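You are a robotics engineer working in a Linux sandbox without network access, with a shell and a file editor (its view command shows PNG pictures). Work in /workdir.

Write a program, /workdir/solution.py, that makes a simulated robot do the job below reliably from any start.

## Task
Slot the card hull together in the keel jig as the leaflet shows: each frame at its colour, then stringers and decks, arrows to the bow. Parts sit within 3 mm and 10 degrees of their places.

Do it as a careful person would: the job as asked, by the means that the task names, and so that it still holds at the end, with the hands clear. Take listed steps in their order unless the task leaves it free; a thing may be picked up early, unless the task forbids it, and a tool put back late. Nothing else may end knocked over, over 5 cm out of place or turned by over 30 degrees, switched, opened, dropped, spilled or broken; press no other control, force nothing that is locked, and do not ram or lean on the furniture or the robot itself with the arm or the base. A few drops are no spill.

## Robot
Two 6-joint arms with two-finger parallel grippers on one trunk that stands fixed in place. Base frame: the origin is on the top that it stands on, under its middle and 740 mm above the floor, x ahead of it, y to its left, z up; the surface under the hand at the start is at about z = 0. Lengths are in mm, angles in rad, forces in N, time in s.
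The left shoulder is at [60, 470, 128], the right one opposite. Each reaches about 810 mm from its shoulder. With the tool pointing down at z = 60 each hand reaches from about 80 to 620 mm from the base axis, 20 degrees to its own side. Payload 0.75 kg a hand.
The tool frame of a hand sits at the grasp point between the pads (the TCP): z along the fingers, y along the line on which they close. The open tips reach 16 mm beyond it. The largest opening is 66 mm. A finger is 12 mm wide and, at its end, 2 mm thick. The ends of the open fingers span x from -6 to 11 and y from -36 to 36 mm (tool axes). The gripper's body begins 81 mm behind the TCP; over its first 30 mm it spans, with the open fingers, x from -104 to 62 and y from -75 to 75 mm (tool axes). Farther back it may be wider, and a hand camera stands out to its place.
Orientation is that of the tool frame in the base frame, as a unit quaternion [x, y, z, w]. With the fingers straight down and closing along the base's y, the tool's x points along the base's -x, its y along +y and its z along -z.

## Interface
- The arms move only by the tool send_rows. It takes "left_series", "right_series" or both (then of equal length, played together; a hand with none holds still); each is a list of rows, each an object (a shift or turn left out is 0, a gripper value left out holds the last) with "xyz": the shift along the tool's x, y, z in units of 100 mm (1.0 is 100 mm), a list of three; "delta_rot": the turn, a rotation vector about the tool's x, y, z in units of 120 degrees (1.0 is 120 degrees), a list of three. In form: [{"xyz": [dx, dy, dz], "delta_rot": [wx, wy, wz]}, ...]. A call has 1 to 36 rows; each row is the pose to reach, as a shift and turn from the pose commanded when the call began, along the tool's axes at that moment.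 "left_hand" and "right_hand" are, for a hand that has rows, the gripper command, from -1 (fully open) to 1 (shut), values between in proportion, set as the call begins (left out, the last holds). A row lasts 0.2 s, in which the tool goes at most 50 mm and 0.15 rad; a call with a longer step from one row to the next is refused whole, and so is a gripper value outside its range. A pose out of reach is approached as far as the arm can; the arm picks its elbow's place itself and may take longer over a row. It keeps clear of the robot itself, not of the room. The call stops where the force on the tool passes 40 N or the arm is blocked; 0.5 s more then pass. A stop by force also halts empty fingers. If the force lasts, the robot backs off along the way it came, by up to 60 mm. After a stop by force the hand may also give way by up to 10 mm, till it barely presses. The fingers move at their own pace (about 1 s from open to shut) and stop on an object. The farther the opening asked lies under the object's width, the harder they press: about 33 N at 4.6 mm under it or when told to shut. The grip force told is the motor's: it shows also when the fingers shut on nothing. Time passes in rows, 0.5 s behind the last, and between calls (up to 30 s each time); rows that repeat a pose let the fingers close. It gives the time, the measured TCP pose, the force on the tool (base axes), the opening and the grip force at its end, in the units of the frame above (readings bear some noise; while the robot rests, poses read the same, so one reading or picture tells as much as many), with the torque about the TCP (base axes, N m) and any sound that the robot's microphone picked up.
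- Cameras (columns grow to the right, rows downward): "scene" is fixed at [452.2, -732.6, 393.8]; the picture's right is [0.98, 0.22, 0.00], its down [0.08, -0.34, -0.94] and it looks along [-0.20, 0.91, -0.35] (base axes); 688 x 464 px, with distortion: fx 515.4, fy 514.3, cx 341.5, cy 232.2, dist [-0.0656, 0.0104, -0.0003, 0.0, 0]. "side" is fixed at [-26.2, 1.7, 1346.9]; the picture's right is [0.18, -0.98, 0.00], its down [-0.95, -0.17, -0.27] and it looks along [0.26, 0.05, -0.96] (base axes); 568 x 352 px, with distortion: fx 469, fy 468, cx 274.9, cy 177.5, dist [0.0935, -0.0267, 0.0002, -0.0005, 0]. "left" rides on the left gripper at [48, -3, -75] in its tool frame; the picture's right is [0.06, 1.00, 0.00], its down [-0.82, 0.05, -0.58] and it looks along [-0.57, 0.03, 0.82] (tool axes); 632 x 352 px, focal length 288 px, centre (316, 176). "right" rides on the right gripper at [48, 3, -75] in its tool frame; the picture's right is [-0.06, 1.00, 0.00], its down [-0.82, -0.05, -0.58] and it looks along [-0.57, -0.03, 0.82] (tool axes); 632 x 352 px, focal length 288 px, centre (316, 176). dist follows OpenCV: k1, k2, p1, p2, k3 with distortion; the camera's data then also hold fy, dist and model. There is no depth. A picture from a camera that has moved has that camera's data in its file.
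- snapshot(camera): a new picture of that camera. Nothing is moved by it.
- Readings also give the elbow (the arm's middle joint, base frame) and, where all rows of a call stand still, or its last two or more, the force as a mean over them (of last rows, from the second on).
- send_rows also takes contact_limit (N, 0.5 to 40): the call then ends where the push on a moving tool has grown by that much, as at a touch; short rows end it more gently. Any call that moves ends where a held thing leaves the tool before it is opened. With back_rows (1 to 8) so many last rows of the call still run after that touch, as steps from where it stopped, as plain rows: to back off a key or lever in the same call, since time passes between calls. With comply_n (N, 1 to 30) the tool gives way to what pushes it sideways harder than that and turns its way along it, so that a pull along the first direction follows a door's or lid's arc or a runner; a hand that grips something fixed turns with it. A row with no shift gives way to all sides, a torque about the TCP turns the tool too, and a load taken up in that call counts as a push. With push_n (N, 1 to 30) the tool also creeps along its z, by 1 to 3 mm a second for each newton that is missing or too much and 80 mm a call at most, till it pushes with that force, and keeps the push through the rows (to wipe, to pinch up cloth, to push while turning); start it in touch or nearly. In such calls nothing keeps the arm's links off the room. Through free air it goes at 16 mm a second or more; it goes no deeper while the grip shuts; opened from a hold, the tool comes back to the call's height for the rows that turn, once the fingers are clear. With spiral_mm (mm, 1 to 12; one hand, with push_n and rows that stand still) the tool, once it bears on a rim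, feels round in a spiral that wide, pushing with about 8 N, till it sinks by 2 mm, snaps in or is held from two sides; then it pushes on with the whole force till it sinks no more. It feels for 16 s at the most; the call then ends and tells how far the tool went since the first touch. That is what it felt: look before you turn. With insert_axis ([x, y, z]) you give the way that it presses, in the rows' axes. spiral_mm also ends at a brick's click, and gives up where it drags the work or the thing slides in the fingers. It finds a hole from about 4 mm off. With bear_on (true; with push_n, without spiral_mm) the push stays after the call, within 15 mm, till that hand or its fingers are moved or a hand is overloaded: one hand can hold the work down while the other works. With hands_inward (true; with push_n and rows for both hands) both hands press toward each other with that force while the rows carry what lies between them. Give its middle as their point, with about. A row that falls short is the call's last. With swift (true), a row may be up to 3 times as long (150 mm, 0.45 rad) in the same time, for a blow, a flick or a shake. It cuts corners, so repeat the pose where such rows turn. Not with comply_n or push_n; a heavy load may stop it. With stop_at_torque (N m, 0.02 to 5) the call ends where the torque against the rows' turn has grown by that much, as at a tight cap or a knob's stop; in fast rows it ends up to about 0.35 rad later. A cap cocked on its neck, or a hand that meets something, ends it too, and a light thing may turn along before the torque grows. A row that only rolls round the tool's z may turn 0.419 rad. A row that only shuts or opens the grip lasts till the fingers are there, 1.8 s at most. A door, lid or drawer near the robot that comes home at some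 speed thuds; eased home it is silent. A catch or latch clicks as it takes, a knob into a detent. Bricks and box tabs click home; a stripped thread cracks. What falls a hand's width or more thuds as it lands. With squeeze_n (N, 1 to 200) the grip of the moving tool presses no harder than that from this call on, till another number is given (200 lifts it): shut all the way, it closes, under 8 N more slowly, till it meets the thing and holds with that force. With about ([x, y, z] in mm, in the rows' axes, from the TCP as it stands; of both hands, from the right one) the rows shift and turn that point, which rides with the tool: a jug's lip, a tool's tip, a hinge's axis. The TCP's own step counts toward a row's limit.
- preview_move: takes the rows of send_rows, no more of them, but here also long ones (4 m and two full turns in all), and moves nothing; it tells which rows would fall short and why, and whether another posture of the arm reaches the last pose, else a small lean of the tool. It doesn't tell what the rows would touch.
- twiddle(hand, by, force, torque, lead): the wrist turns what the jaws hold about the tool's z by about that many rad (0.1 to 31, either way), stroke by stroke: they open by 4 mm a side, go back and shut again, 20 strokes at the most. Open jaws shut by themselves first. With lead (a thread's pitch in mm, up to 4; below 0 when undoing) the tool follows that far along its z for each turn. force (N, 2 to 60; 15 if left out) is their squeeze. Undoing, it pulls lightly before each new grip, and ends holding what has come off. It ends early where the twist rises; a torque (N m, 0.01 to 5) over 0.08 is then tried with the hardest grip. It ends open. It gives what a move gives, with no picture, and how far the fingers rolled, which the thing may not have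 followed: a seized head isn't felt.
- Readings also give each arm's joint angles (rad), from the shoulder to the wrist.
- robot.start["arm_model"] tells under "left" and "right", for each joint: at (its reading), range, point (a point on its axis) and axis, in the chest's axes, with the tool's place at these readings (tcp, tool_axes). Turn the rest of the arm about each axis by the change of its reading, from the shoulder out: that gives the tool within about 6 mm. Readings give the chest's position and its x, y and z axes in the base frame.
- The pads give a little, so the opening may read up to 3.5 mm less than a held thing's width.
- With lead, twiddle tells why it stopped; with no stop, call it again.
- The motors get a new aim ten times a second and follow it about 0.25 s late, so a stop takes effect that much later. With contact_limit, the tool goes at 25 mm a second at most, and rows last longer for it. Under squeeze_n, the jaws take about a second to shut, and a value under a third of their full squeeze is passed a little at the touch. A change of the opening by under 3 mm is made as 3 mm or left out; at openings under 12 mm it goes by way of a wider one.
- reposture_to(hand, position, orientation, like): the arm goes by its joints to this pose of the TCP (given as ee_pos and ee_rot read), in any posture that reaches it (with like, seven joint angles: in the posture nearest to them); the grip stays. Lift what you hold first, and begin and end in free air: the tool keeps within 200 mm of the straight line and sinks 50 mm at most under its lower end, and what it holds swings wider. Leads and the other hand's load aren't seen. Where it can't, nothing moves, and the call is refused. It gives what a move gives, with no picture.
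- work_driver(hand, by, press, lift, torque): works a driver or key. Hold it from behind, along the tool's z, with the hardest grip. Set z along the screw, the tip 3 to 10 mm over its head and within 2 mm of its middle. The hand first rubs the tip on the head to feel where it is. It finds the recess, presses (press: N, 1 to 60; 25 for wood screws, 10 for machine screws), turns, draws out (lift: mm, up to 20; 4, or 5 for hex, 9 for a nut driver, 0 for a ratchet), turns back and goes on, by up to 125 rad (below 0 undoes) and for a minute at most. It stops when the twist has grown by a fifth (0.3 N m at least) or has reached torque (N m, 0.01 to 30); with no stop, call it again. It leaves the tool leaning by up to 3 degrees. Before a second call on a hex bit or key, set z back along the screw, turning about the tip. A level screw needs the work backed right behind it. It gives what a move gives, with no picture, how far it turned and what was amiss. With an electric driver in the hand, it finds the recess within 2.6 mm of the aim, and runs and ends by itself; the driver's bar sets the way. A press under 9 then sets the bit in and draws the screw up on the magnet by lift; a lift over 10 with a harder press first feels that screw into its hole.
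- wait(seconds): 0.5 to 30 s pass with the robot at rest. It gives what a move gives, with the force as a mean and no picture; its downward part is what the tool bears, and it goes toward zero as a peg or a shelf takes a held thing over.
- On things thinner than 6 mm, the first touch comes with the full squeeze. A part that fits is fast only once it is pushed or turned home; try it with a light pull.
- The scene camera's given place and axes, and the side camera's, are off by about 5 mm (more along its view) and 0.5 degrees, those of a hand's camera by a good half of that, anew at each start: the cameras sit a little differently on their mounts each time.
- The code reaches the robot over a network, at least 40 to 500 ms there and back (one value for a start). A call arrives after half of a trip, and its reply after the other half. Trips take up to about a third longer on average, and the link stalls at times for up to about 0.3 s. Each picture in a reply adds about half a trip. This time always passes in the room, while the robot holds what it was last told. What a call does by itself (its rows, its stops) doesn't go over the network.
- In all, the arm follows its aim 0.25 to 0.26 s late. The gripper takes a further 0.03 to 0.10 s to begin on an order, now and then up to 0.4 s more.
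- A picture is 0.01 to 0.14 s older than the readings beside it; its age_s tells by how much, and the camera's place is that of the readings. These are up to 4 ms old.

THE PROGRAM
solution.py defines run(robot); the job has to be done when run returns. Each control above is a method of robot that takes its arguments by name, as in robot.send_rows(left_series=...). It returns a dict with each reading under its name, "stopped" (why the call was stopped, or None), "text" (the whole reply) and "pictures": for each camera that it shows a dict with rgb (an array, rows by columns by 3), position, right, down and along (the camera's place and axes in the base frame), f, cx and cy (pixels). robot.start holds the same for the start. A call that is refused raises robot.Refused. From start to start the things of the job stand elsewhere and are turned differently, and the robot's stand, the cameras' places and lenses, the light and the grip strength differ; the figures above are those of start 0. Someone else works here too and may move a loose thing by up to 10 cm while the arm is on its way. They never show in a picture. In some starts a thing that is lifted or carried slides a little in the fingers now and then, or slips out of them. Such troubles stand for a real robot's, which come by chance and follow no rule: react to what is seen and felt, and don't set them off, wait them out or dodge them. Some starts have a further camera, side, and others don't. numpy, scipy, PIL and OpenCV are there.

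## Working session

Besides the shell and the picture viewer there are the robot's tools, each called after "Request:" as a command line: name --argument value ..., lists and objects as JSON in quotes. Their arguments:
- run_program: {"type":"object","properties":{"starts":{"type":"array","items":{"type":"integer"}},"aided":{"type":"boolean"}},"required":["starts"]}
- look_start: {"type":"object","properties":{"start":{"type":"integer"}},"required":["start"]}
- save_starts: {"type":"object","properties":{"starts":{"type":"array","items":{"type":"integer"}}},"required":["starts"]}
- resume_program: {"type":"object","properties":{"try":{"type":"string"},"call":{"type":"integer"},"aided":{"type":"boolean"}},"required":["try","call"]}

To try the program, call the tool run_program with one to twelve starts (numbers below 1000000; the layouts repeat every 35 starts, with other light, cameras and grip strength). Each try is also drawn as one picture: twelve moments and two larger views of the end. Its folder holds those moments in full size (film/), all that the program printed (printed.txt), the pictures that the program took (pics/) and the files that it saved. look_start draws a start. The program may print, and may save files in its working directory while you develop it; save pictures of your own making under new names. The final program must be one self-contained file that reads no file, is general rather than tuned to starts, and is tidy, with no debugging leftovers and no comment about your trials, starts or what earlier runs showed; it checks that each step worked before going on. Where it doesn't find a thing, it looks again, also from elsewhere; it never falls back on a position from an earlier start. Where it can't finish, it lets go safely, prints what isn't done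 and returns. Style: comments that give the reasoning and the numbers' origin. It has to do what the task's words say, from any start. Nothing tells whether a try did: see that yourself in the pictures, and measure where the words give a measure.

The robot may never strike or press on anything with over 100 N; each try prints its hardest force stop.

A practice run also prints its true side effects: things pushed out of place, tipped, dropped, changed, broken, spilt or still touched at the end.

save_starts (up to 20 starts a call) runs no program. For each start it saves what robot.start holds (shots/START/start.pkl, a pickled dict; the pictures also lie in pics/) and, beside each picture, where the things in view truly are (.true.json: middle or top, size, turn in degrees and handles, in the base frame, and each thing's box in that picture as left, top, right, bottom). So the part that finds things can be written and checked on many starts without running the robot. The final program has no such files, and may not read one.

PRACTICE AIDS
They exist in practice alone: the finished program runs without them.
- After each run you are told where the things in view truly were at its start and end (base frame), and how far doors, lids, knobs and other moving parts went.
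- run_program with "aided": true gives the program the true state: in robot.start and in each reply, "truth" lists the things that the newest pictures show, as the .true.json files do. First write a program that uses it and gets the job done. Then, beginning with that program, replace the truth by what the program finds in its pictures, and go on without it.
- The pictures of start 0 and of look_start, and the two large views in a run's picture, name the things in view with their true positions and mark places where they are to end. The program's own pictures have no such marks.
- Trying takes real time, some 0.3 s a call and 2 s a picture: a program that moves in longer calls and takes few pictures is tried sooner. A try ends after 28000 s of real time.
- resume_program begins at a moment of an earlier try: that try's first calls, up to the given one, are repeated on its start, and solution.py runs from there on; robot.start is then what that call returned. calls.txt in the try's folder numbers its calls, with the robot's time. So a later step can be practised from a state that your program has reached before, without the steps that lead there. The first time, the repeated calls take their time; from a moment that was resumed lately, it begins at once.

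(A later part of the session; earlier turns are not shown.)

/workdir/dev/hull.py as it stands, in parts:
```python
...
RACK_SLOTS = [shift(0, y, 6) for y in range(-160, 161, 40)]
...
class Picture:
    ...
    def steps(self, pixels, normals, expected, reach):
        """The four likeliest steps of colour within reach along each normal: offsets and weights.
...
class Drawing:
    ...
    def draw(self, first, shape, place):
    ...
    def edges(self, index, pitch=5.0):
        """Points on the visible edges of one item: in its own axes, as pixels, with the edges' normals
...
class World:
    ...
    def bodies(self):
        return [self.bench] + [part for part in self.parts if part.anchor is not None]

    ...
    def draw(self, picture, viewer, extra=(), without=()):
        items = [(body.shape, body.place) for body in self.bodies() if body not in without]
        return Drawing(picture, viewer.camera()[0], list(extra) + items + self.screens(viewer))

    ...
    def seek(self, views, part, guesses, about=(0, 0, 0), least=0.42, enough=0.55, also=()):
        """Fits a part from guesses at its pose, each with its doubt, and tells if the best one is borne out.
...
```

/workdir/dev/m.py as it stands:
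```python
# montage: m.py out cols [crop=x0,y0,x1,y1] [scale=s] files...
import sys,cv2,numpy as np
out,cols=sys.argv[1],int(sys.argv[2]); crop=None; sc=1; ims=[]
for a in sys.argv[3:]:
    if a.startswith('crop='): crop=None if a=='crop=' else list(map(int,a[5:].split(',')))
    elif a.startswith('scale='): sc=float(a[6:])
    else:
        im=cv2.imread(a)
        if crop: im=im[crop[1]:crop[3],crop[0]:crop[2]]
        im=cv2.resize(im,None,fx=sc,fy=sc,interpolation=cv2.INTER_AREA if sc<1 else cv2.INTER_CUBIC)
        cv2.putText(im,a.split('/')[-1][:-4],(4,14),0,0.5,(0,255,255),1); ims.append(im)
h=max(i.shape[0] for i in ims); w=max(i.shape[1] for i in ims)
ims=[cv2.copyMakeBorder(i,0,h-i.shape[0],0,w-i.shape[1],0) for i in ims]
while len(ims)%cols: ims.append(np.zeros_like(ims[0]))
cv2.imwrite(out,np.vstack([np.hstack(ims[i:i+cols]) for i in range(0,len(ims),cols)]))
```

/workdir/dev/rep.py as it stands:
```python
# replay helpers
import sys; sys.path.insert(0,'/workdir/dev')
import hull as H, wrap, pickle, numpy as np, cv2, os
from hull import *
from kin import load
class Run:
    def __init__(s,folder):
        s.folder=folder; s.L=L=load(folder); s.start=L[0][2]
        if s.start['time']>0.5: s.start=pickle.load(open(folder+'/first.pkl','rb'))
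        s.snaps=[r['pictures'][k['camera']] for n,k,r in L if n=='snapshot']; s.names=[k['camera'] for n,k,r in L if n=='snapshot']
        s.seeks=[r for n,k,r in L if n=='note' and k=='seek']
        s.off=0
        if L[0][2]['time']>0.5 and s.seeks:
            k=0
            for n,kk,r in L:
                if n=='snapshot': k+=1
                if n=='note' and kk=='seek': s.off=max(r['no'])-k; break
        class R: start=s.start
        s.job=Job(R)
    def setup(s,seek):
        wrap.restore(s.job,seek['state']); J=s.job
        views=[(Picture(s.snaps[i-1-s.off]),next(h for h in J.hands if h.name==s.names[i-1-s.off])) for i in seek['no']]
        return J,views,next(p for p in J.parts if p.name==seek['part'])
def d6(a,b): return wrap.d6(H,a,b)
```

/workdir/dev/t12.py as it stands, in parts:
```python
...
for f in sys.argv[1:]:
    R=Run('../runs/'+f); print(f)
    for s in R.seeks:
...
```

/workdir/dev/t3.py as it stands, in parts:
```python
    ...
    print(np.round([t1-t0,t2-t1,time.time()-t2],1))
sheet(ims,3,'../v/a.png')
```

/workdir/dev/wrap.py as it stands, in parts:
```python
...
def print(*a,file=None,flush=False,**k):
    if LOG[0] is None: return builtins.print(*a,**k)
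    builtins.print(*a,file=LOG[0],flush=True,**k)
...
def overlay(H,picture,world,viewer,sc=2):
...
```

View /workdir/v/a.png

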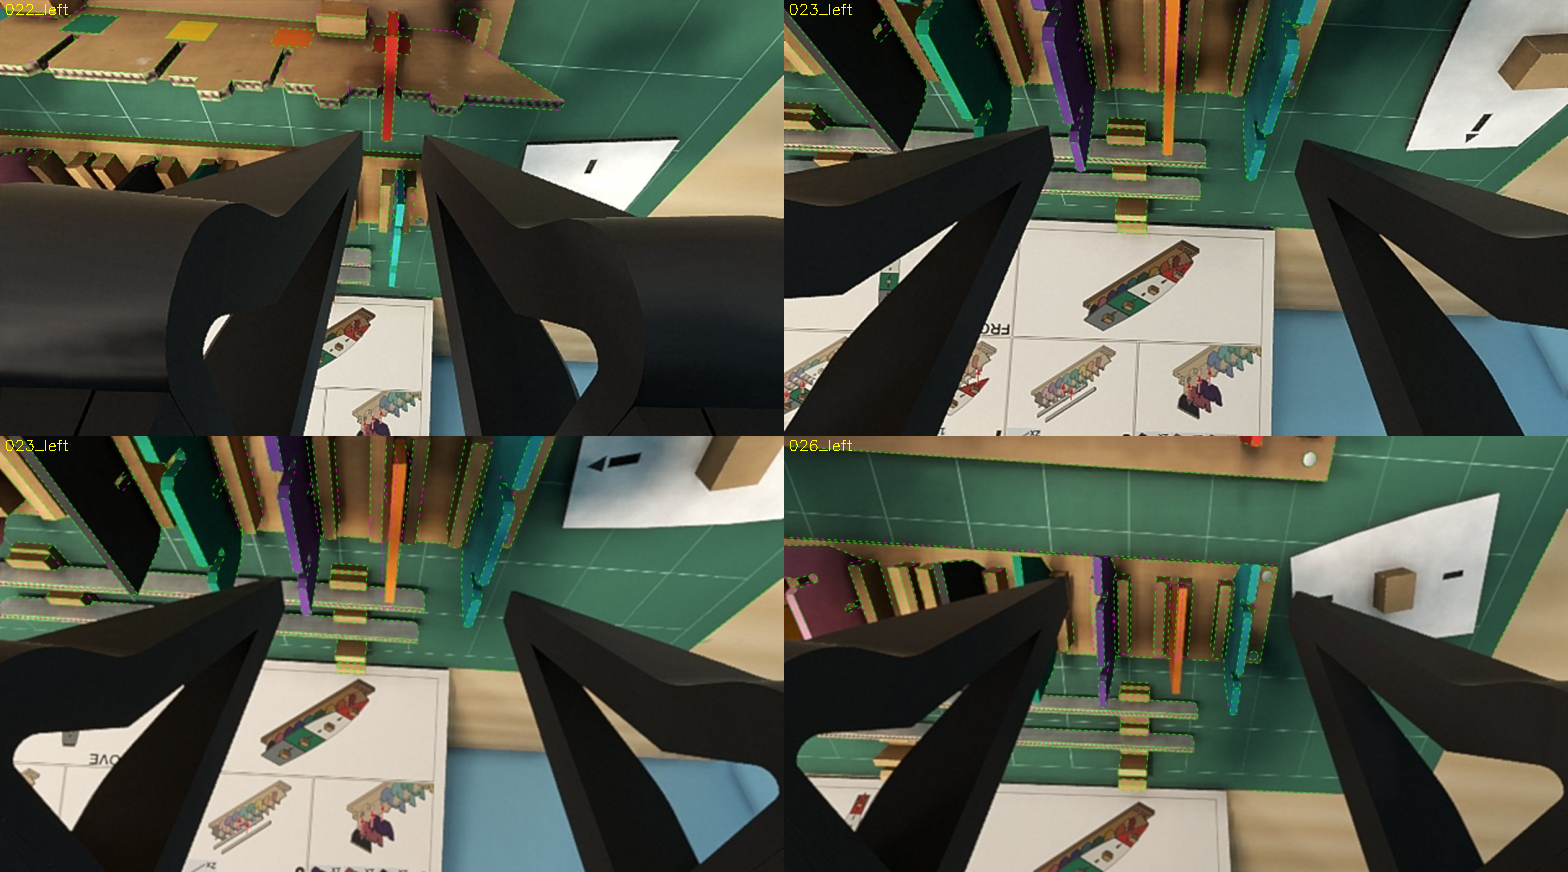

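```bash
cd /workdir/dev; cat > t13.py <<'E'
from rep import *
np.set_printoptions(suppress=True,linewidth=220,precision=2)
ims=[]
for f in ('016_start26','016_start23','016_start6'):
    R=Run('../runs/'+f)
    s=[s for s in R.seeks if s['part']=='orange frame'][0]
    J,views,p=R.setup(s); w=J.world
    print(w.seek(views,p,s['guesses'][:1],least=0.1),d6(RACK_SLOTS[7],p.place))
    e=[e for e in w.edges if e['body'] is p][0]
    pic=views[0][0]
    o=wrap.overlay(H,pic,w,views[0][1],sc=6); c=int(e['pixels'][:,0].mean())
    raw=cv2.resize(pic.rgb[:,:,::-1],None,fx=6,fy=6,interpolation=cv2.INTER_CUBIC)
    ims+= [o[:900,(c-20)*6:(c+20)*6],raw[:900,(c-20)*6:(c+20)*6]]
    if f=='016_start26':
        dr=w.draw(*views[0]); pts,pix,nr,ex,fe=dr.edges(w.bodies().index(p))
        off,wt=pic.steps(pix,nr,ex,4)
        for k in range(0,len(pts),3): print(pts[k].round(0),pix[k].round(0),nr[k].round(1),'exp',ex[k],'off',off[k,:2],'w',wt[k,:2],pic.rgb[int(pix[k,1]-2*nr[k,1]+.5),int(pix[k,0]-2*nr[k,0]+.5)],pic.rgb[int(pix[k,1]+2*nr[k,1]+.5),int(pix[k,0]+2*nr[k,0]+.5)])
cv2.imwrite('../v/a.png',np.hstack(ims))
E
python3 t13.py
```

```text
True [-0.04 -1.04  0.05 -0.03 -0.33  2.21]
[32.  0. 50.] [309. 124.] [-0.  1.] exp [ 0.26 -0.54 -1.09] off [ 0.27 -3.  ] w [0.98 0.  ] [227 123  31] [119 108  93]
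[23. -2. 50.] [305. 112.] [ 1. -0.] exp [0.07 0.86 1.17] off [ 0.01 -3.  ] w [0.46 0.  ] [22 27 20] [226 127  41]
[13. -2. 50.] [305.  96.] [ 1. -0.] exp [0.07 0.86 1.17] off [ 0.68 -3.  ] w [0.98 0.  ] [53 80 63] [204 111  41]
[ 4. -2. 50.] [304.  81.] [ 1. -0.] exp [0.07 0.86 1.17] off [ 1.56 -3.  ] w [0.98 0.  ] [50 80 62] [137  88  47]
[-4. -2. 50.] [304.  66.] [ 1. -0.] exp [-0.6   0.39  0.78] off [-2.    2.47] w [0.97 0.  ] [89 53 24] [105  47  12]
[-11.  -2.  50.] [303.  51.] [ 1. -0.] exp [-0.6   0.39  0.78] off [-1.45 -3.  ] w [0.95 0.  ] [132  96  64] [76 37 13]
[-18.  -2.  50.] [303.  36.] [ 1. -0.] exp [-0.85  0.39  0.77] off [-1.01 -3.54] w [0.95 0.  ] [153 112  75] [90 52 24]
[-24.  -2.  50.] [302.  20.] [ 1. -0.] exp [-0.85  0.39  0.77] off [-0.35 -3.18] w [0.95 0.  ] [148 105  65] [88 52 28]
[-29.  -2.  50.] [302.   5.] [ 1. -0.] exp [-0.85  0.39  0.77] off [ 0.14 -3.  ] w [0.95 0.  ] [153 110  68] [91 55 30]
[22.  2. 50.] [313. 111.] [ 1. -0.] exp [-0.07 -0.86 -1.17] off [ 0.84 -3.  ] w [0.91 0.  ] [227 125  35] [48 52 35]
[12.  2. 50.] [313.  95.] [ 1. -0.] exp [-0.07 -0.86 -1.17] off [ 1.16 -4.  ] w [0.98 0.  ] [211 110  32] [76 72 41]
[ 3.  2. 50.] [313.  80.] [ 1. -0.] exp [-0. -0. -0.] off [ 2.03 -4.  ] w [0.49 0.  ] [194  98  30] [103  70  35]
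[-5.  2. 50.] [313.  64.] [ 1. -0.] exp [-0. -0. -0.] off [ 2.97 -1.32] w [0.49 0.01] [177  87  24] [184 111  60]
[-13.   2.  50.] [313.  48.] [ 1. -0.] exp [-0. -0. -0.] off [-1.69 -4.  ] w [0.01 0.  ] [213 111  32] [214 114  40]
[-19.   2.  50.] [313.  32.] [ 1. -0.] exp [-0. -0. -0.] off [-0.57 -4.  ] w [0.01 0.  ] [222 121  33] [220 118  32]
[-25.   2.  50.] [313.  16.] [ 1. -0.] exp [-0. -0. -0.] off [-4.  -3.5] w [0. 0.] [225 124  34] [224 124  34]
[-6.  2.  0.] [315.   6.] [-1. -0.] exp [-1.45  0.35  0.64] off [ 3.14 -3.57] w [0. 0.] [228 128  46] [225 126  36]
True [-0.17 -0.43  0.08 -0.36 -0.11  0.17]
True [-0.22  0.77  0.11  0.02 -0.05 -1.91]
```

View /workdir/v/a.png

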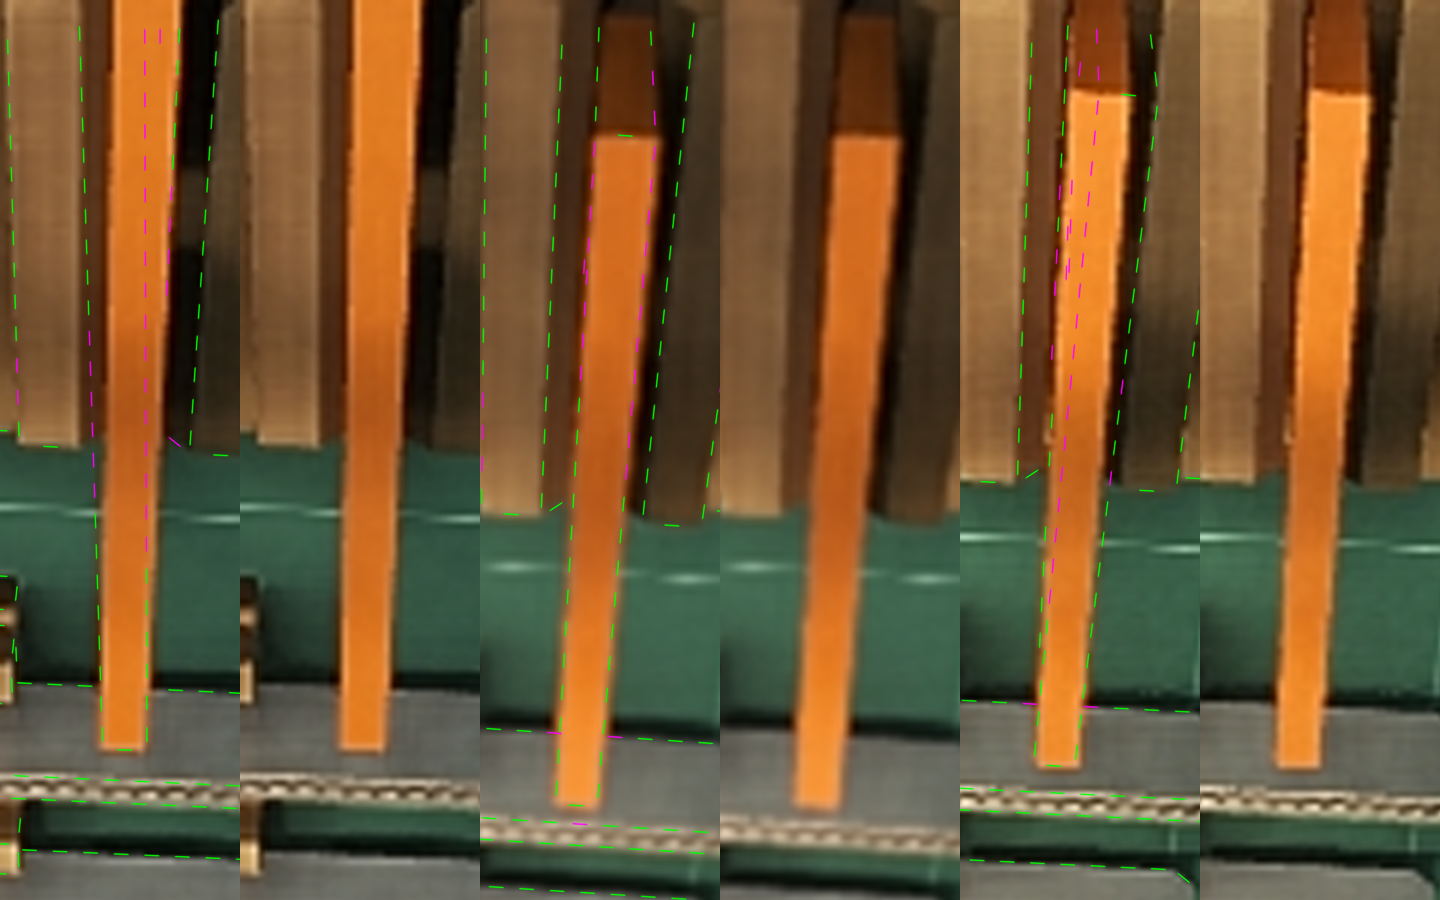

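```bash
cd /workdir; awk '/FIT_IN.*far/{f=1} /nowhere/{f=0} f' runs/016_start27/log.txt | cut -c1-215 | grep -v "miss .* open" | head -75; awk '/PICK.*near/{f=1} /LOCATE.*near/{f=0} f' runs/016_start27/log.txt | cut -c1-215 | head -20
```

```text
FIT_IN [c315] far stringer
PICK [c316] left far stringer  grasp [ 0. 42.  8.] z [0.0, -0.34, -0.94]
      see 125l 0.73/713 0.1s (0.6 0.1) | far 0.83/79 by [ 0.  0.  0. -0.  0.  0.] at [74.2 -0.1  5.7] 0.1
      see 126l 0.76/386 0.1s (0.3 0.1) | far 0.83/91 by [ 0.  -0.1  0.1 -0.1 -0.   0. ] at [74.2 -0.2  5.8] 0.1
      see 127l 0.71/452 0.1s (0.3 0.1)
      see 128r 129l 0.70/529 0.73/568 0.4s (0.9 0.2) (1.3 0.1) | hull [-0.1  0.6 -0.1 -0.1] | far 0.71/87 0.57/93 by [ 0.5 -1.3 -0.6 -0.2 -0.1  0.7] off [ 0.7  0.7 47.2 -0.1 -0.2  0.6]
SET_IN [c331] left far stringer
      see 130r 131l 0.67/512 0.73/462 0.4s (0.1 0.0) (0.3 0.1) | hull [-0.1  0.6 -0.1 -0. ] | far 0.77/81 0.61/83 by [ 0.1 -0.3  0.3  0.2 -0.1  0.1] off [-0.6  2.4 20.9  0.2  0.3 -0. ]
      see 132r 133l 0.65/579 0.76/420 0.3s (0.1 0.0) (0.2 0.1) | hull [-0.1  0.7 -0.1  0.5] | far 0.63/52 0.81/95 by [-0.1  0.1 -0.   0.2 -0.1 -0.1] off [ 0.3  2.2 -0.4 -0.2 -1.  -0. ]
      see 134r 135l 0.66/519 0.74/462 0.3s (0.2 0.0) (0.2 0.1) | hull [-0.1  0.7 -0.1 -0.1] | far 0.80/84 0.61/78 by [ 0.1 -0.2 -0.2 -0.1 -0.   0.1] off [ 0.4  1.3 21.3 -0.2  0.4  0.3]
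      see 136r 137l 0.66/581 0.76/422 0.4s (0.1 0.0) (0.2 0.1) | hull [-0.2  0.7 -0.1 -0.1] | far 0.76/55 0.80/96 by [ 0.  -3.3  0.7  0.6 -0.  -0. ] off [-0.4 -1.8  0.1  0.4 -0.4 -0.2]
      see 138r 139l 0.67/512 0.75/466 0.4s (0.2 0.0) (0.3 0.1) | hull [-0.   0.7 -0.1  0.2] | far 0.57/81 0.61/93 by [-0.   3.  -0.3 -0.3 -0.1 -0. ] off [-1.3  4.3 23.4 -0.5 -0.6 -0.2]
      see 140r 141l 0.66/583 0.75/426 0.4s (0.1 0.0) (0.3 0.1) | hull [-0.1  0.7 -0.1  0.1] | far 0.66/52 0.80/94 by [-0.   0.6 -0.  -0.2 -0.1 -0.1] off [-0.2  2.2  0.  -0.4 -0.1 -0.4]
      see 142r 143l 0.66/512 0.74/457 0.4s (0.2 0.1) (0.3 0.1) | hull [-0.2  0.7 -0.1  0. ] | far 0.75/84 0.62/92 by [ 0.1  0.  -0.2 -0.1 -0.1  0. ] off [-0.3  2.6 21.1 -0.1 -0.3 -0.4]
      see 144r 145l 0.65/568 0.76/426 0.4s (0.1 0.0) (0.3 0.1) | hull [-0.3  0.7 -0.1  0.5] | far 0.78/51 0.81/94 by [ 0.   0.3  0.2  0.1 -0.1 -0. ] off [ 0.1  1.3 -0.3 -0.1 -0.6 -0.1]
      see 146r 147l 0.67/510 0.74/464 0.4s (0.2 0.0) (0.2 0.0) | hull [-0.2  0.7 -0.1 -0.1] | far 0.74/82 0.61/83 by [ 0.1 -0.6 -0.4 -0.2 -0.   0.1] off [-0.2  2.4 20.8 -0.1  0.3 -0.2]
      see 148r 149l 0.66/575 0.75/424 0.5s (0.2 0.0) (0.2 0.1) | hull [-0.3  0.8 -0.   0.3] | far 0.64/52 0.80/94 by [-0.1  0.6  0.2  0.1 -0.1 -0.1] off [ 0.   1.7 -0.5 -0.  -0.5  0.1]
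      see 150r 151l 0.67/504 0.74/455 0.4s (0.1 0.0) (0.3 0.1) | hull [-0.2  0.7 -0.  -0.2] | far 0.79/84 0.61/82 by [ 0.1 -0.3 -0.1  0.  -0.   0.1] off [ 0.5  2.1 21.3  0.2 -0.  -0.1]
      see 152r 153l 0.66/572 0.76/420 0.4s (0.3 0.0) (0.3 0.0) | hull [-0.3  0.8 -0.   1. ] | far 0.63/52 0.81/88 by [ 0.   0.3  0.3  0.  -0.1  0. ] off [-0.   2.3 -0.2 -0.  -1.5 -0.3]
      see 154r 155l 0.66/502 0.74/445 0.3s (0.1 0.0) (0.1 0.1) | hull [-0.3  0.7 -0.   0.1] | far 0.78/84 0.60/81 by [-0.1 -0.7 -0.2 -0.3  0.1 -0. ] off [-0.1  1.2 21.3 -0.2  0.9 -0.2]
      see 156r 157l 0.66/576 0.76/438 0.4s (0.2 0.0) (0.3 0.1) | hull [-0.2  0.7 -0.   1.4] | far 0.63/54 0.80/84 by [ 0.1  0.5 -0.   0.1 -0.1  0. ] off [ 0.2  1.8 -0.5  0.1 -1.3  0.2]
TROUBLE the far stringer does not go in
RECOVER [c386] far stringer
FIT_IN [c387] far stringer
      see 158r 159l 0.70/543 0.74/565 0.3s (0.3 0.0) (0.3 0.1) | hull [-0.3  0.7 -0.  -0. ] | far 0.61/74 0.58/93 by [-0.  -0.5  0.  -0.2 -0.  -0. ] off [ 1.5  1.4 49.  -0.1  1.7  0.2]
SET_IN [c391] left far stringer
      see 160r 161l 0.66/524 0.74/457 0.4s (0.0 0.0) (0.4 0.1) | hull [-0.2  0.7 -0.  -0.2] | far 0.79/80 0.61/82 by [ 0.   0.2 -0.2 -0.1 -0.1  0. ] off [-0.6  3.2 18.8  0.3  0.1 -0.1]
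      see 162r 163l 0.67/577 0.76/435 0.4s (0.2 0.0) (0.4 0.0) | hull [-0.3  0.6 -0.   0.6] | far 0.63/51 0.80/94 by [ 0.   0.2  0.3  0.1 -0.1  0. ] off [-0.1  2.9 -0.4 -0.  -0.9 -0.1]
      see 164r 165l 0.66/511 0.73/462 0.3s (0.2 0.0) (0.2 0.1) | hull [-0.1  0.5 -0.  -0.2] | far 0.78/84 0.61/91 by [-0.1  0.  -0.7 -0.1  0.1 -0.1] off [-0.2  1.6 21.8 -0.1  0.6 -0.3]
      see 166r 167l 0.67/570 0.76/422 0.4s (0.2 0.0) (0.4 0.0) | hull [-0.1  0.6 -0.  -0.4] | far 0.79/51 0.80/90 by [ 0.   0.6  2.2 -0.4 -0.1  0. ] off [-0.3  2.1 -0.4 -0.   0.3 -0. ]
      see 168r 169l 0.68/511 0.74/455 0.4s (0.3 0.1) (0.2 0.1) | hull [-0.   0.6 -0.   0.1] | far 0.81/77 0.60/84 by [ 0.  -0.4 -0.2 -0.1 -0.   0. ] off [-1.   2.2 21.6  0.  -0.2 -0. ]
      see 170r 171l 0.67/572 0.76/408 0.3s (0.1 0.0) (0.5 0.1) | hull [-0.1  0.7 -0.   0.6] | far 0.80/51 0.80/96 by [-0.   0.   0.4  0.2 -0.1 -0.1] off [ 0.1  1.6 -0.5  0.1 -0.7  0. ]
      see 172r 173l 0.67/522 0.74/457 0.3s (0.1 0.0) (0.2 0.1) | hull [-0.1  0.7 -0.  -0.1] | far 0.74/80 0.62/94 by [-0.  -0.1 -0.3 -0.1  0.  -0. ] off [-0.4  1.7 21.9 -0.3  0.7  0. ]
      see 174r 175l 0.67/570 0.76/427 0.3s (0.1 0.0) (0.3 0.1) | hull [-0.2  0.7  0.   0.3] | far 0.82/53 0.80/88 by [-0.1  0.3  0.3  0.1 -0.1 -0.1] off [ 0.2  1.5 -0.5 -0.2 -0.8 -0. ]
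      see 176r 177l 0.67/505 0.75/422 0.4s (0.2 0.0) (0.2 0.1) | hull [-0.1  0.6  0.  -0.3] | far 0.80/82 0.61/94 by [ 0.1 -0.2 -0.3 -0.1 -0.   0.1] off [ 0.2  3.3 20.2  0.1  0.5 -0. ]
      see 178r 179l 0.67/579 0.76/429 0.4s (0.4 0.1) (0.0 0.1) | hull [-0.1  0.6  0.   0.2] | far 0.77/52 0.80/96 by [ 0.   0.2  0.4  0.1 -0.1  0. ] off [-0.1  0.9 -0.4  0.1 -0.7  0. ]
LET_GO [c431] left far stringer keel
      see 180r 181l 0.67/579 0.74/554 0.4s (0.2 0.0) (0.3 0.1) | hull [-0.   0.5  0.   1.8] | far 0.80/53 0.72/109 by [ 0.5  0.  -0.3 -0.  -0.3  0. ] off [ 0.4  0.9 -0.7  0.1 -1.   0. ]
FIT_IN [c436] near stringer
PICK [c436] left near stringer  grasp [ 0. 84.  8.] z [0.0, -0.34, -0.94]
      see 182l 0.75/665 0.1s (0.9 0.1) | near 0.81/86 by [ 0.1 -0.   0.   0.   0.   0. ] at [106.4   0.3   5.7] 0.0
      see 183l 0.72/775 0.1s (0.3 0.0) | near 0.77/112 by [-0.1 -0.   0.1  0.1  0.  -0. ] at [106.3   0.3   5.7] -0.0
      see 184l 0.71/685 0.1s (0.1 0.1)
TROUBLE the fingers did not close on the near stringer
RECOVER [c444] near stringer
FIT_IN [c445] near stringer
LOCATE [c445] near stringer
INSPECT [c445] near stringer
      see 185l 0.67/674 0.1s (1.0 0.2)
      spot near stringer 0.36 [324.3 -92.4   6. ] -141
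      see 185l 0.67/674 0.1s (0.0 0.0) | near  by [0. 0. 0. 0. 0. 0.] at [324.3 -92.4   6. ] -140.5
      see 185l 0.67/674 0.1s (0.0 0.0) | near  by [-0.  0.  0.  0.  0.  0.] at [324.3 -92.4   6. ] 39.5
      see 185l 0.67/674 0.1s (0.0 0.0) | near  by [0. 0. 0. 0. 0. 0.] at [324.3 -92.4   6. ] -50.5
      see 185l 0.67/674 0.1s (0.0 0.0) | near  by [0. 0. 0. 0. 0. 0.] at [324.3 -92.4   6. ] 129.5
      see 185l 0.67/674 0.1s (0.0 0.0) | near  by [-0.  0.  0.  0.  0.  0.] at [324.3 -92.4   6. ] 39.5
      SEEK FAILED near stringer
      see 186l 0.66/609 0.1s (0.4 0.1)
      spot near stringer 0.34 [237.8  57.7   6. ] 73
      see 186l 0.66/611 0.1s (0.0 0.0) | near 0.18/21 by [ 5.3  3.1 -0.  -0.   0.  -4.3] at [236.4  63.7   6. ] 69.1
      see 186l 0.67/617 0.1s (0.0 0.0) | near 0.22/21 by [-1.3 -3.5 -0.   0.   0.  -5.4] at [234.9  60.    6. ] -112.0
      see 186l 0.67/615 0.1s (0.0 0.0) | near  by [-0.  0.  0.  0.  0.  0.] at [237.8  57.7   6. ] 163.4
      see 186l 0.67/615 0.1s (0.0 0.0) | near  by [0. 0. 0. 0. 0. 0.] at [237.8  57.7   6. ] -16.6
      see 186l 0.66/609 0.1s (0.0 0.0) | near 0.21/21 by [-5.3 -3.1 -0.   0.  -0.  -4.1] at [236.3  63.8   6. ] -110.7
      SEEK FAILED near stringer
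      see 187l 0.67/682 0.1s (0.4 0.1)
      spot near stringer 0.32 [ 345.2 -101.1    6. ] 104
      see 187l 0.67/687 0.1s (0.0 0.0) | near  by [ 0.  0.  0.  0.  0. -0.] at [ 345.2 -101.1    6. ] 104.5
      see 187l 0.67/687 0.1s (0.0 0.0) | near  by [-0.  0.  0.  0.  0.  0.] at [ 345.2 -101.1    6. ] -75.5
      see 187l 0.67/687 0.1s (0.0 0.0) | near  by [0. 0. 0. 0. 0. 0.] at [ 345.2 -101.1    6. ] -165.5
      see 187l 0.67/687 0.1s (0.0 0.0) | near  by [-0. -0.  0.  0.  0.  0.] at [ 345.2 -101.1    6. ] 14.5
      see 187l 0.67/687 0.1s (0.0 0.0) | near  by [-0.  0.  0.  0.  0.  0.] at [ 345.2 -101.1    6. ] -75.5
      SEEK FAILED near stringer
      see 188l 0.70/876 0.1s (0.8 0.1)
      spot near stringer 0.28 [156.6 213.3   6. ] 105
      see 188l 0.70/872 0.1s (0.1 0.0) | near 0.27/80 by [-3.3  2.3 -0.  -0.  -0.  -2.5] at [155.2 209.5   6. ] 102.7
PICK [c436] left near stringer  grasp [ 0. 84.  8.] z [0.0, -0.34, -0.94]
   592.5 c437 l 11 to [105.5  86.7 115. ] miss [-0.4 -0.1 -1.   0.3  0.   0.3] open 66.1 grip 0.0 F [-19.  12.  -5.]
      see 182l 0.75/665 0.1s (0.9 0.1) | near 0.81/86 by [ 0.1 -0.   0.   0.   0.   0. ] at [106.4   0.3   5.7] 0.0
   594.9 c439 l  6 to [105.5  86.7  54.6] miss [-1.9  0.5 -1.1  0.1  0.4 -0.2] open 22.4 grip 0.0 F [ 4. -2.  6.]
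      see 183l 0.72/775 0.1s (0.3 0.0) | near 0.77/112 by [-0.1 -0.   0.1  0.1  0.  -0. ] at [106.3   0.3   5.7] -0.0
   596.8 c441 l  4 to [105.5  86.6  29.8] miss [-1.1  0.5  0.8  0.   0.4 -0.2] open 22.0 grip 0.1 F [ 2. -1. 10.]
      see 184l 0.71/685 0.1s (0.1 0.1)
   598.4 c443 l  2 to [105.6  86.6  29.9] miss [ 0.1 -0.8  0.6  0.  -0.1 -0.1] open 23.1 grip 2.9 F [ 1.  0. 10.]
   600.2 c444 l  6 to [105.7  85.8  30.5] miss [-6.  -0.4 -0.1  0.4  1.  -0.5] open 10.8 grip 31.1 F [ 1. -0.  6.]
TROUBLE the fingers did not close on the near stringer
RECOVER [c444] near stringer
   602.7 c445 l  8 to [ 99.6  85.3 125. ] miss [ 1.1  2.  -0.9 -0.  -0.5  0.2] open 2.8 grip 30.9 F [-1.  1. -8.]
FIT_IN [c445] near stringer
```

```bash
cd /workdir; awk '/FIT_IN.*stern/{f=1} f' runs/016_start22/log.txt | cut -c1-215 | head -100 | grep -v "stern 0.[0-4]"; ls runs/016_start22/film runs/016_start22/ck | tr '\n' ' '
```

```text
FIT_IN [c558] stern deck
LOCATE [c558] stern deck
INSPECT [c558] stern deck
   927.6 c559 l 13 to [127.4 231.7 150.6] miss [ 0.1 -0.4  0.9 -0.4 -0.  -0. ] open 66.0 grip 0.2 F [-18.   5.  -5.]
      see 231l 0.69/401 0.1s (0.7 0.1)
      spot stern deck 0.26 [205.9 155.9   0. ] 79
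      SEEK FAILED stern deck
   930.6 c561 l  5 to [ 87.8 271.3 230.6] miss [ 0.7 -0.1 -0.5  0.1 -0.   0. ] open 66.0 grip 0.1 F [ 1. -1. -8.]
      see 232l 0.71/535 0.1s (0.6 0.1)
      spot stern deck 0.22 [206.3 157.2   0. ] 86
      see 232l 0.71/537 0.1s (0.0 0.0) | stern 0.56/22 by [ 7.9 12.7  0.  -0.   0.   3. ] at [198.4 149.8   0. ] -90.5
      see 232l 0.71/536 0.1s (0.0 0.0) | stern 0.55/31 by [-8.2  7.1  0.   0.   0.   7.9] at [204.6 160.2   0. ] -175.6
      see 232l 0.71/535 0.1s (0.1 0.0) | stern 0.55/26 by [ 8.7  8.7  0.  -0.   0.  -0.8] at [204.9 156.    0. ] -4.3
      see 232l 0.71/536 0.1s (0.1 0.0) | stern 0.74/7 by [-0.1  8.6  0.  -0.  -0.   2.6] at [214.9 156.8   0. ] -90.9
      SEEK FAILED stern deck
   933.6 c563 l  5 to [127.4 231.7 150.6] miss [ 1.   1.7  1.3 -0.  -0.1  0.2] open 66.0 grip 0.1 F [-16.   7.  -4.]
      see 233l 0.70/377 0.1s (0.2 0.1)
      spot stern deck 0.28 [210.1 157.2   0. ] 85
      see 233l 0.70/382 0.1s (0.0 0.0) | stern 0.54/27 by [ 1.9  9.1  0.   0.  -0.   4.3] at [199.1 156.2   0. ] -90.3
      see 233l 0.70/379 0.1s (0.1 0.0) | stern 0.54/30 by [-4.2  7.3  0.   0.   0.   9.6] at [204.5 160.3   0. ] -175.0
      SEEK FAILED stern deck
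   937.1 c565 l  7 to [ 37.  194.7 256.9] miss [ 0.9 -0.7 -1.8 -0.1 -0.2 -0.2] open 66.0 grip 0.1 F [-16.  10. -10.]
      see 234l 0.66/504 0.1s (0.5 0.2)
      spot stern deck 0.19 [203.  167.1   0. ] -98
      see 234l 0.67/500 0.1s (0.1 0.0) | stern 0.74/6 by [-0.3  4.9  0.  -0.   0.  -1.6] at [207.9 166.7   0. ] -99.6
      see 234l 0.66/501 0.1s (0.1 0.0) | stern 0.65/14 by [  0.3 -12.    0.    0.    0.    7.8] at [214.9 165.6   0. ] 89.8
      ->  at [214.9 165.6   0. ] 89.8
      arrow [[None, None]]
INSPECT [c566] stern deck
   941.2 c567 l  8 to [147.1 236.5 150.7] miss [-0.3 -1.1  0.3  0.2 -0.   0. ] open 66.0 grip 0.1 F [ 2. -1.  7.]
      see 235l 0.67/283 0.0s (0.5 0.1)
      spot stern deck 0.25 [208.7 155.    0. ] 66
      SEEK FAILED stern deck
   944.0 c569 l  5 to [107.5 276.1 230.7] miss [ 1.  -0.4 -0.7 -0.3  0.1 -0. ] open 66.0 grip 0.1 F [ 1. -0. -9.]
      see 236l 0.72/544 0.0s (0.9 0.1)
      spot stern deck 0.24 [205.4 158.7   0. ] 66
      SEEK FAILED stern deck
   946.8 c571 l  5 to [147.1 236.5 150.7] miss [-1.2  0.5  1.  -0.1 -0.   0.2] open 66.0 grip 0.1 F [-17.   8.  -4.]
      see 237l 0.68/269 0.1s (0.3 0.1)
      spot stern deck 0.27 [199.3 157.6   0. ] 70
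      SEEK FAILED stern deck
   951.1 c573 l 12 to [-73.7 324.2 257.4] miss [ 0.8 -0.2 -1.  -0.1 -0.   0.1] open 66.0 grip 0.2 F [12. -3.  4.]
      see 238l 0.68/524 0.1s (1.0 0.1)
      spot stern deck 0.24 [206.3 158.4   0. ] 80
      SEEK FAILED stern deck
   955.2 c575 l  8 to [-140.5  415.3  257.7] miss [ 1.4 -1.1  0.4  0.1  0.1 -0.4] open 66.0 grip 0.0 F [13. -0.  6.]
      see 239l 0.80/208 0.1s (1.0 0.2)
      spot stern deck 0.48 [-162.5  406.2    0. ] 67
      see 239l 0.80/215 0.1s (0.3 0.1) | stern 0.80/73 by [-3.   1.8  0.1  0.   0.  -8.7] at [-178.2  416.     0.1] -121.3
      ->  at [-178.2  416.     0.1] -121.3
      arrow [[0.72, -0.02]]
INSPECT [c576] stern deck
   960.6 c577 l 16 to [-180.3  317.9  150.7] miss [-0.4  0.8 -0.3  0.   0.1  0. ] open 66.0 grip 0.1 F [0. 2. 7.]
      see 240l 0.83/75 0.1s (0.7 0.1)
      spot stern deck 0.55 [-176.8  417.5    0. ] -121
      see 240l 0.86/71 0.1s (0.7 0.1) | stern 0.73/115 by [ 2.2 -0.3  0.  -0.  -0.   0. ] at [-178.2  415.8    0. ] -121.5
      ->  at [-178.2  415.8    0. ] -121.5
      arrow [[0.85, -0.01]]
   969.2 c579 r 32 to [-114.2 -280.7  212.3] miss [-1.1 -0.5 -0.4  0.  -0.3 -0.1] open 66.0 grip 0.1 F [ 9. 10.  1.]
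PICK [c579] left stern deck  grasp [ 0.  10.   8.5] z [-0.0, -0.34, -0.94]
runs/016_start22/ck: 102.pkl 116.pkl 129.pkl 143.pkl 15.pkl 156.pkl 170.pkl 184.pkl 198.pkl 211.pkl 226.pkl 239.pkl 254.pkl 267.pkl 27.pkl 289.pkl 305.pkl 318.pkl 332.pkl 353.pkl 366.pkl 383.pkl 40.pkl 423.pkl 439.pkl 458.pkl 474.pkl 510.pkl 527.pkl 53.pkl 558.pkl 589.pkl 591.pkl 625.pkl 627.pkl 629.pkl 635.pkl 637.pkl 643.pkl 649.pkl 651.pkl 653.pkl 67.pkl 80.pkl  runs/016_start22/film: 00_0s.png 01_43s.png 02_81s.png 03_135s.png 04_193s.png 05_271s.png 06_382s.png 07_530s.png 08_697s.png 09_863s.png 10_1013s.png 11_1149s.png 
```

View /workdir/runs/016_start22/film.png

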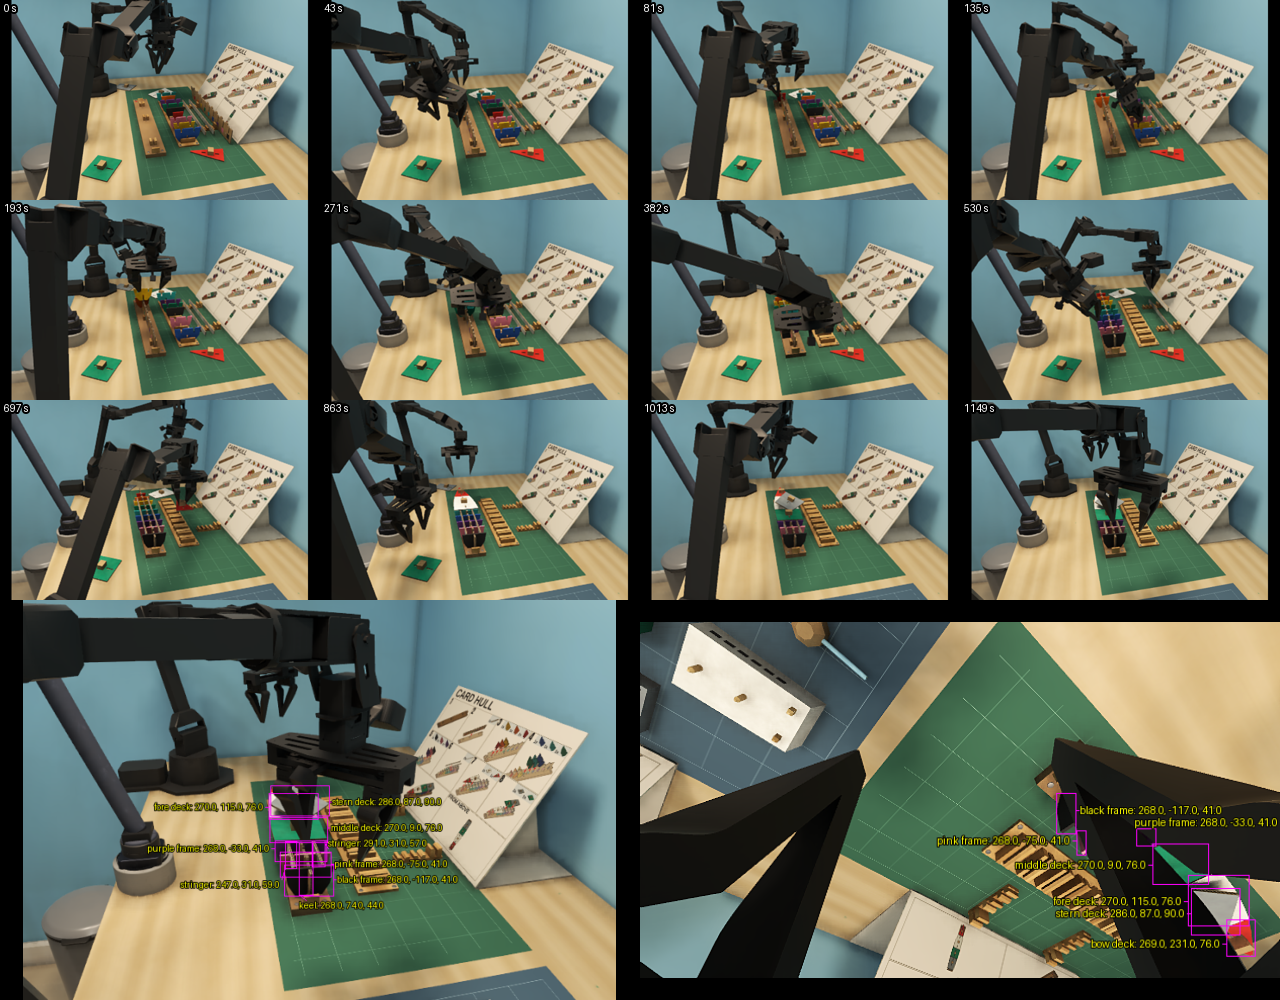

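```bash
cd /workdir; awk '/PICK .c579/{f=1} f' runs/016_start22/log.txt | cut -c1-215 | grep -v "stern 0.[0-4]" | grep -v "stern  by" | head -70; ls runs/016_start22/ov | tail -32 | tr '\n' ' '
```

```text
PICK [c579] left stern deck  grasp [ 0.  10.   8.5] z [-0.0, -0.34, -0.94]
   975.6 c580 l 23 to [-162.4  406.1  123.7] miss [ 1.   0.7  0.2 -0.2  0.   0. ] open 66.0 grip 0.1 F [-6.  1. -2.]
      see 241l 0.86/48 0.1s (0.8 0.1) | stern 0.74/141 by [-0.1 -0.   0.  -0.   0.   0. ] at [-178.2  415.9    0. ] -121.4
      arrow [[0.72, -0.02]]
   978.5 c582 l  8 to [-162.4  406.2   47.3] miss [-0.2  0.5  0.6  0.1 -0.1 -0.1] open 42.0 grip 0.0 F [1. 1. 8.]
      see 242l 0.86/34 0.1s (0.2 0.0) | stern 0.79/140 by [ 0.   0.1 -0.  -0.   0.1 -0. ] at [-178.2  415.8    0. ] -121.4
      arrow [[0.79, -0.01]]
   980.9 c584 l  5 to [-162.4  406.1   22.2] miss [ 0.7 -0.5  0.4  0.2 -0.1  0.1] open 42.0 grip 0.1 F [2. 1. 9.]
      see 243l 0.86/29 0.1s (0.2 0.1)
   983.3 c586 l  6 to [-161.9  405.4   22.3] miss [ 0.3  0.1  0.   0.1  0.1 -0.1] open 23.2 grip 12.0 F [-1. -1. -1.]
   985.1 c587 l  5 to [-161.7  405.5   47.3] miss [ 0.8 -0.5  0.  -0.1  0.1 -0.2] open 23.2 grip 11.6 F [  2.  -0. -12.]
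   987.5 c588 l  8 to [-160.9  405.   133.7] miss [ 1.  -0.3 -1.1 -0.2  0.1 -0.3] open 23.4 grip 12.1 F [  2.  -1. -10.]
   !! send_rows stopped in row 23 (left hand): the held thing left the tool; the commanded pose is now the measured one
TROUBLE the left arm stopped: stopped in row 23 (left hand): the held thing left the tool; the commanded pose is now the measured one
   993.4 c589 l 26 to [-118.2 -134.6  132.2] miss [ -4.4  55.8   1.6   0.2  -0.2 -12.2] open 0.0 grip 0.0 F [-3.  6. -3.]
RECOVER [c589] stern deck
   996.5 c591 l  6 to [-122.6  -78.8  133.8] miss [-0.1  0.2 -0.   0.  -0.   0. ] open 40.0 grip 0.0 F [  5. -10.   3.]
FIT_IN [c591] stern deck
LOCATE [c591] stern deck
INSPECT [c591] stern deck
  1001.9 c592 l 22 to [-123.   230.1  215.3] miss [-1.4  0.  -0.5  0.1 -0.   0.2] open 66.0 grip 0.0 F [ 9. -9.  5.]
  1004.9 c593 r 10 to [-152.1 -128.6  249.7] miss [ 1.3 -0.3 -5.3 -0.4  0.3  0.2] open 66.0 grip 0.0 F [ -8. -18. -10.]
      see 244r 0.69/730 0.1s (2.3 0.2)
      spot stern deck 0.01 [-100.7 -173.     0. ] 92
      spot stern deck 0.24 [-21.6  93.6  22. ] 6
      spot stern deck 0.15 [-21.   28.4  70. ] 37
      see 244r 0.69/693 0.1s (0.4 0.1) | stern 0.50/30 by [-12.4   0.9 -12.   12.7 -12.    3.4] at [-12.3  92.1  10. ] 99.6
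      see 244r 0.71/595 0.1s (0.3 0.1) | stern 0.52/60 by [-2.5  1.6  1.9 -7.8 -3.2 -4.6] at [-18.9  92.3  23.9] -178.5
      SEEK FAILED stern deck
  1009.4 c595 r  7 to [-231.4 -208.   342.8] miss [ 1.2  0.2 -2.6 -0.2  0.4 -0.1] open 66.0 grip 0.1 F [ 4. 14.  9.]
      see 245r 0.67/532 0.1s (1.3 0.1)
      spot stern deck 0.01 [-119.1 -208.4    0. ] 13
      spot stern deck 0.01 [-102.1 -207.9   22. ] -101
      spot stern deck 0.12 [-31.9  58.2  70. ] 104
      SEEK FAILED stern deck
  1013.5 c597 r  9 to [-166.6 -101.5  249.7] miss [ 1.2  2.8 -4.  -0.2  0.1  0.1] open 66.0 grip 0.0 F [-4. -8. -2.]
      see 246r 0.71/585 0.1s (1.3 0.2)
      spot stern deck 0.03 [-177.4 -271.4    0. ] -86
      spot stern deck 0.02 [  -0.6 -160.4   22. ] -174
      spot stern deck 0.01 [ -16.  -150.5   70. ] 81
      SEEK FAILED stern deck
  1017.2 c599 r  8 to [-269.1 -188.5  257.3] miss [ 1.6  3.3 -3.3 -0.2  0.1 -0.3] open 66.0 grip 0.0 F [ 4. 15.  5.]
      see 247r 0.68/623 0.1s (0.7 0.1)
      spot stern deck 0.18 [  4.8 120.4   0. ] -30
      spot stern deck 0.14 [-457.7   44.6   22. ] 9
      spot stern deck 0.12 [-375.2  -81.5   70. ] 37
      see 247r 0.67/630 0.2s (0.1 0.0) | stern 0.52/7 by [-2.1 -0.6 -2.3 -4.3 -0.8  0.6] at [  2.7 120.9  -2.3] -29.1
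      see 247r 0.67/630 0.1s (0.1 0.0) | stern 0.53/6 by [ 1.1  0.8 -1.8  0.2  1.5  0.9] at [ 13.5 137.6  -1.8] 151.2
      SEEK FAILED stern deck
  1022.2 c601 r 11 to [-120.1 -365.2  214.4] miss [-2.4  0.  -2.5 -0.5  0.   0.2] open 66.0 grip 0.0 F [8. 8. 6.]
  1025.2 c602 l 11 to [-272.4   53.2  257.5] miss [ 0.5  1.   0.3 -0.4 -0.   0. ] open 66.0 grip 0.1 F [-2. 14. -9.]
      see 248l 0.65/516 0.1s (3.1 0.5)
      spot stern deck 0.10 [207.  -66.3   0. ] -98
      spot stern deck 0.11 [-378.1  -74.6   22. ] -10
      spot stern deck 0.10 [ 73.6 -70.5  70. ] 25
      SEEK FAILED stern deck
  1029.2 c604 r  9 to [-298.1 -388.7  257.1] miss [-0.3  0.5 -0.1  0.2  0.1 -0.2] open 66.0 grip 0.0 F [ 1.  2. -7.]
      see 249r 0.75/312 0.1s (1.3 0.3)
      spot stern deck 0.05 [-479.6 -167.     0. ] 174
      spot stern deck 0.05 [-459.7 -141.1   22. ] -15
      spot stern deck 0.05 [-229.9 -372.2   70. ] 105
      SEEK FAILED stern deck
  1034.3 c606 r 16 to [  41.6 -326.9  256.4] miss [-1.1 -1.3 -2.3 -0.3  0.2 -0.1] open 66.0 grip 0.0 F [-15.  -9. -10.]
      see 250r 0.73/247 0.1s (2.1 0.3)
      spot stern deck 0.31 [ 316.1 -164.5    0. ] 8
      spot stern deck 0.26 [ 298.  -218.2   22. ] -156
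      spot stern deck 0.28 [ 235.  -202.6   70. ] -86
      see 250r 0.74/252 0.1s (0.2 0.0) | stern 0.55/10 by [-12.1  -1.1  -3.9  10.8  -3.7  -6.2] at [ 327.4 -165.1   -3.9] 91.6
      SEEK FAILED stern deck
  1041.5 c608 l 16 to [-184.7  250.   257.8] miss [-1.1  0.3  0.2  0.1  0.1  0.2] open 66.0 grip 0.1 F [  4. -10.   9.]
242_left.jpg 243_left.jpg 244_right.jpg 245_right.jpg 246_right.jpg 247_right.jpg 248_left.jpg 249_right.jpg 250_right.jpg 251_left.jpg 252_left.jpg 253_left.jpg 254_left.jpg 255_left.jpg 256_right.jpg 257_right.jpg 258_right.jpg 259_right.jpg 260_right.jpg 261_right.jpg 262_right.jpg 263_right.jpg 264_right.jpg 265_right.jpg 266_right.jpg 267_right.jpg 268_right.jpg 269_right.jpg 270_right.jpg 271_right.jpg 272_right.jpg 273_right.jpg 
```

```bash
cd /workdir; python3 dev/m.py v/a.png 2 scale=.62 runs/016_start22/ov/24[34578]_*.jpg runs/016_start22/ov/251_*.jpg; grep -n "\->" runs/016_start22/log.txt | tail -8
```

```text
1153:      ->  at [ 311.8 -169.    -2. ] -87.8
1180:      ->  at [ 285.5 -185.4   28. ] -83.4
1228:      ->  at [ 314.8 -174.7    5.6] 88.2
1250:      ->  at [ 310.1 -174.5    6.5] 86.6
1277:      ->  at [ 212.  -169.5    1.1] -90.4
1320:      ->  at [ 255.9 -184.2   24. ] -92.2
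1347:      ->  at [ 281.6 -183.7   23.6] -89.4
1374:      ->  at [ 307.1 -170.5    1.7] -89.8
```

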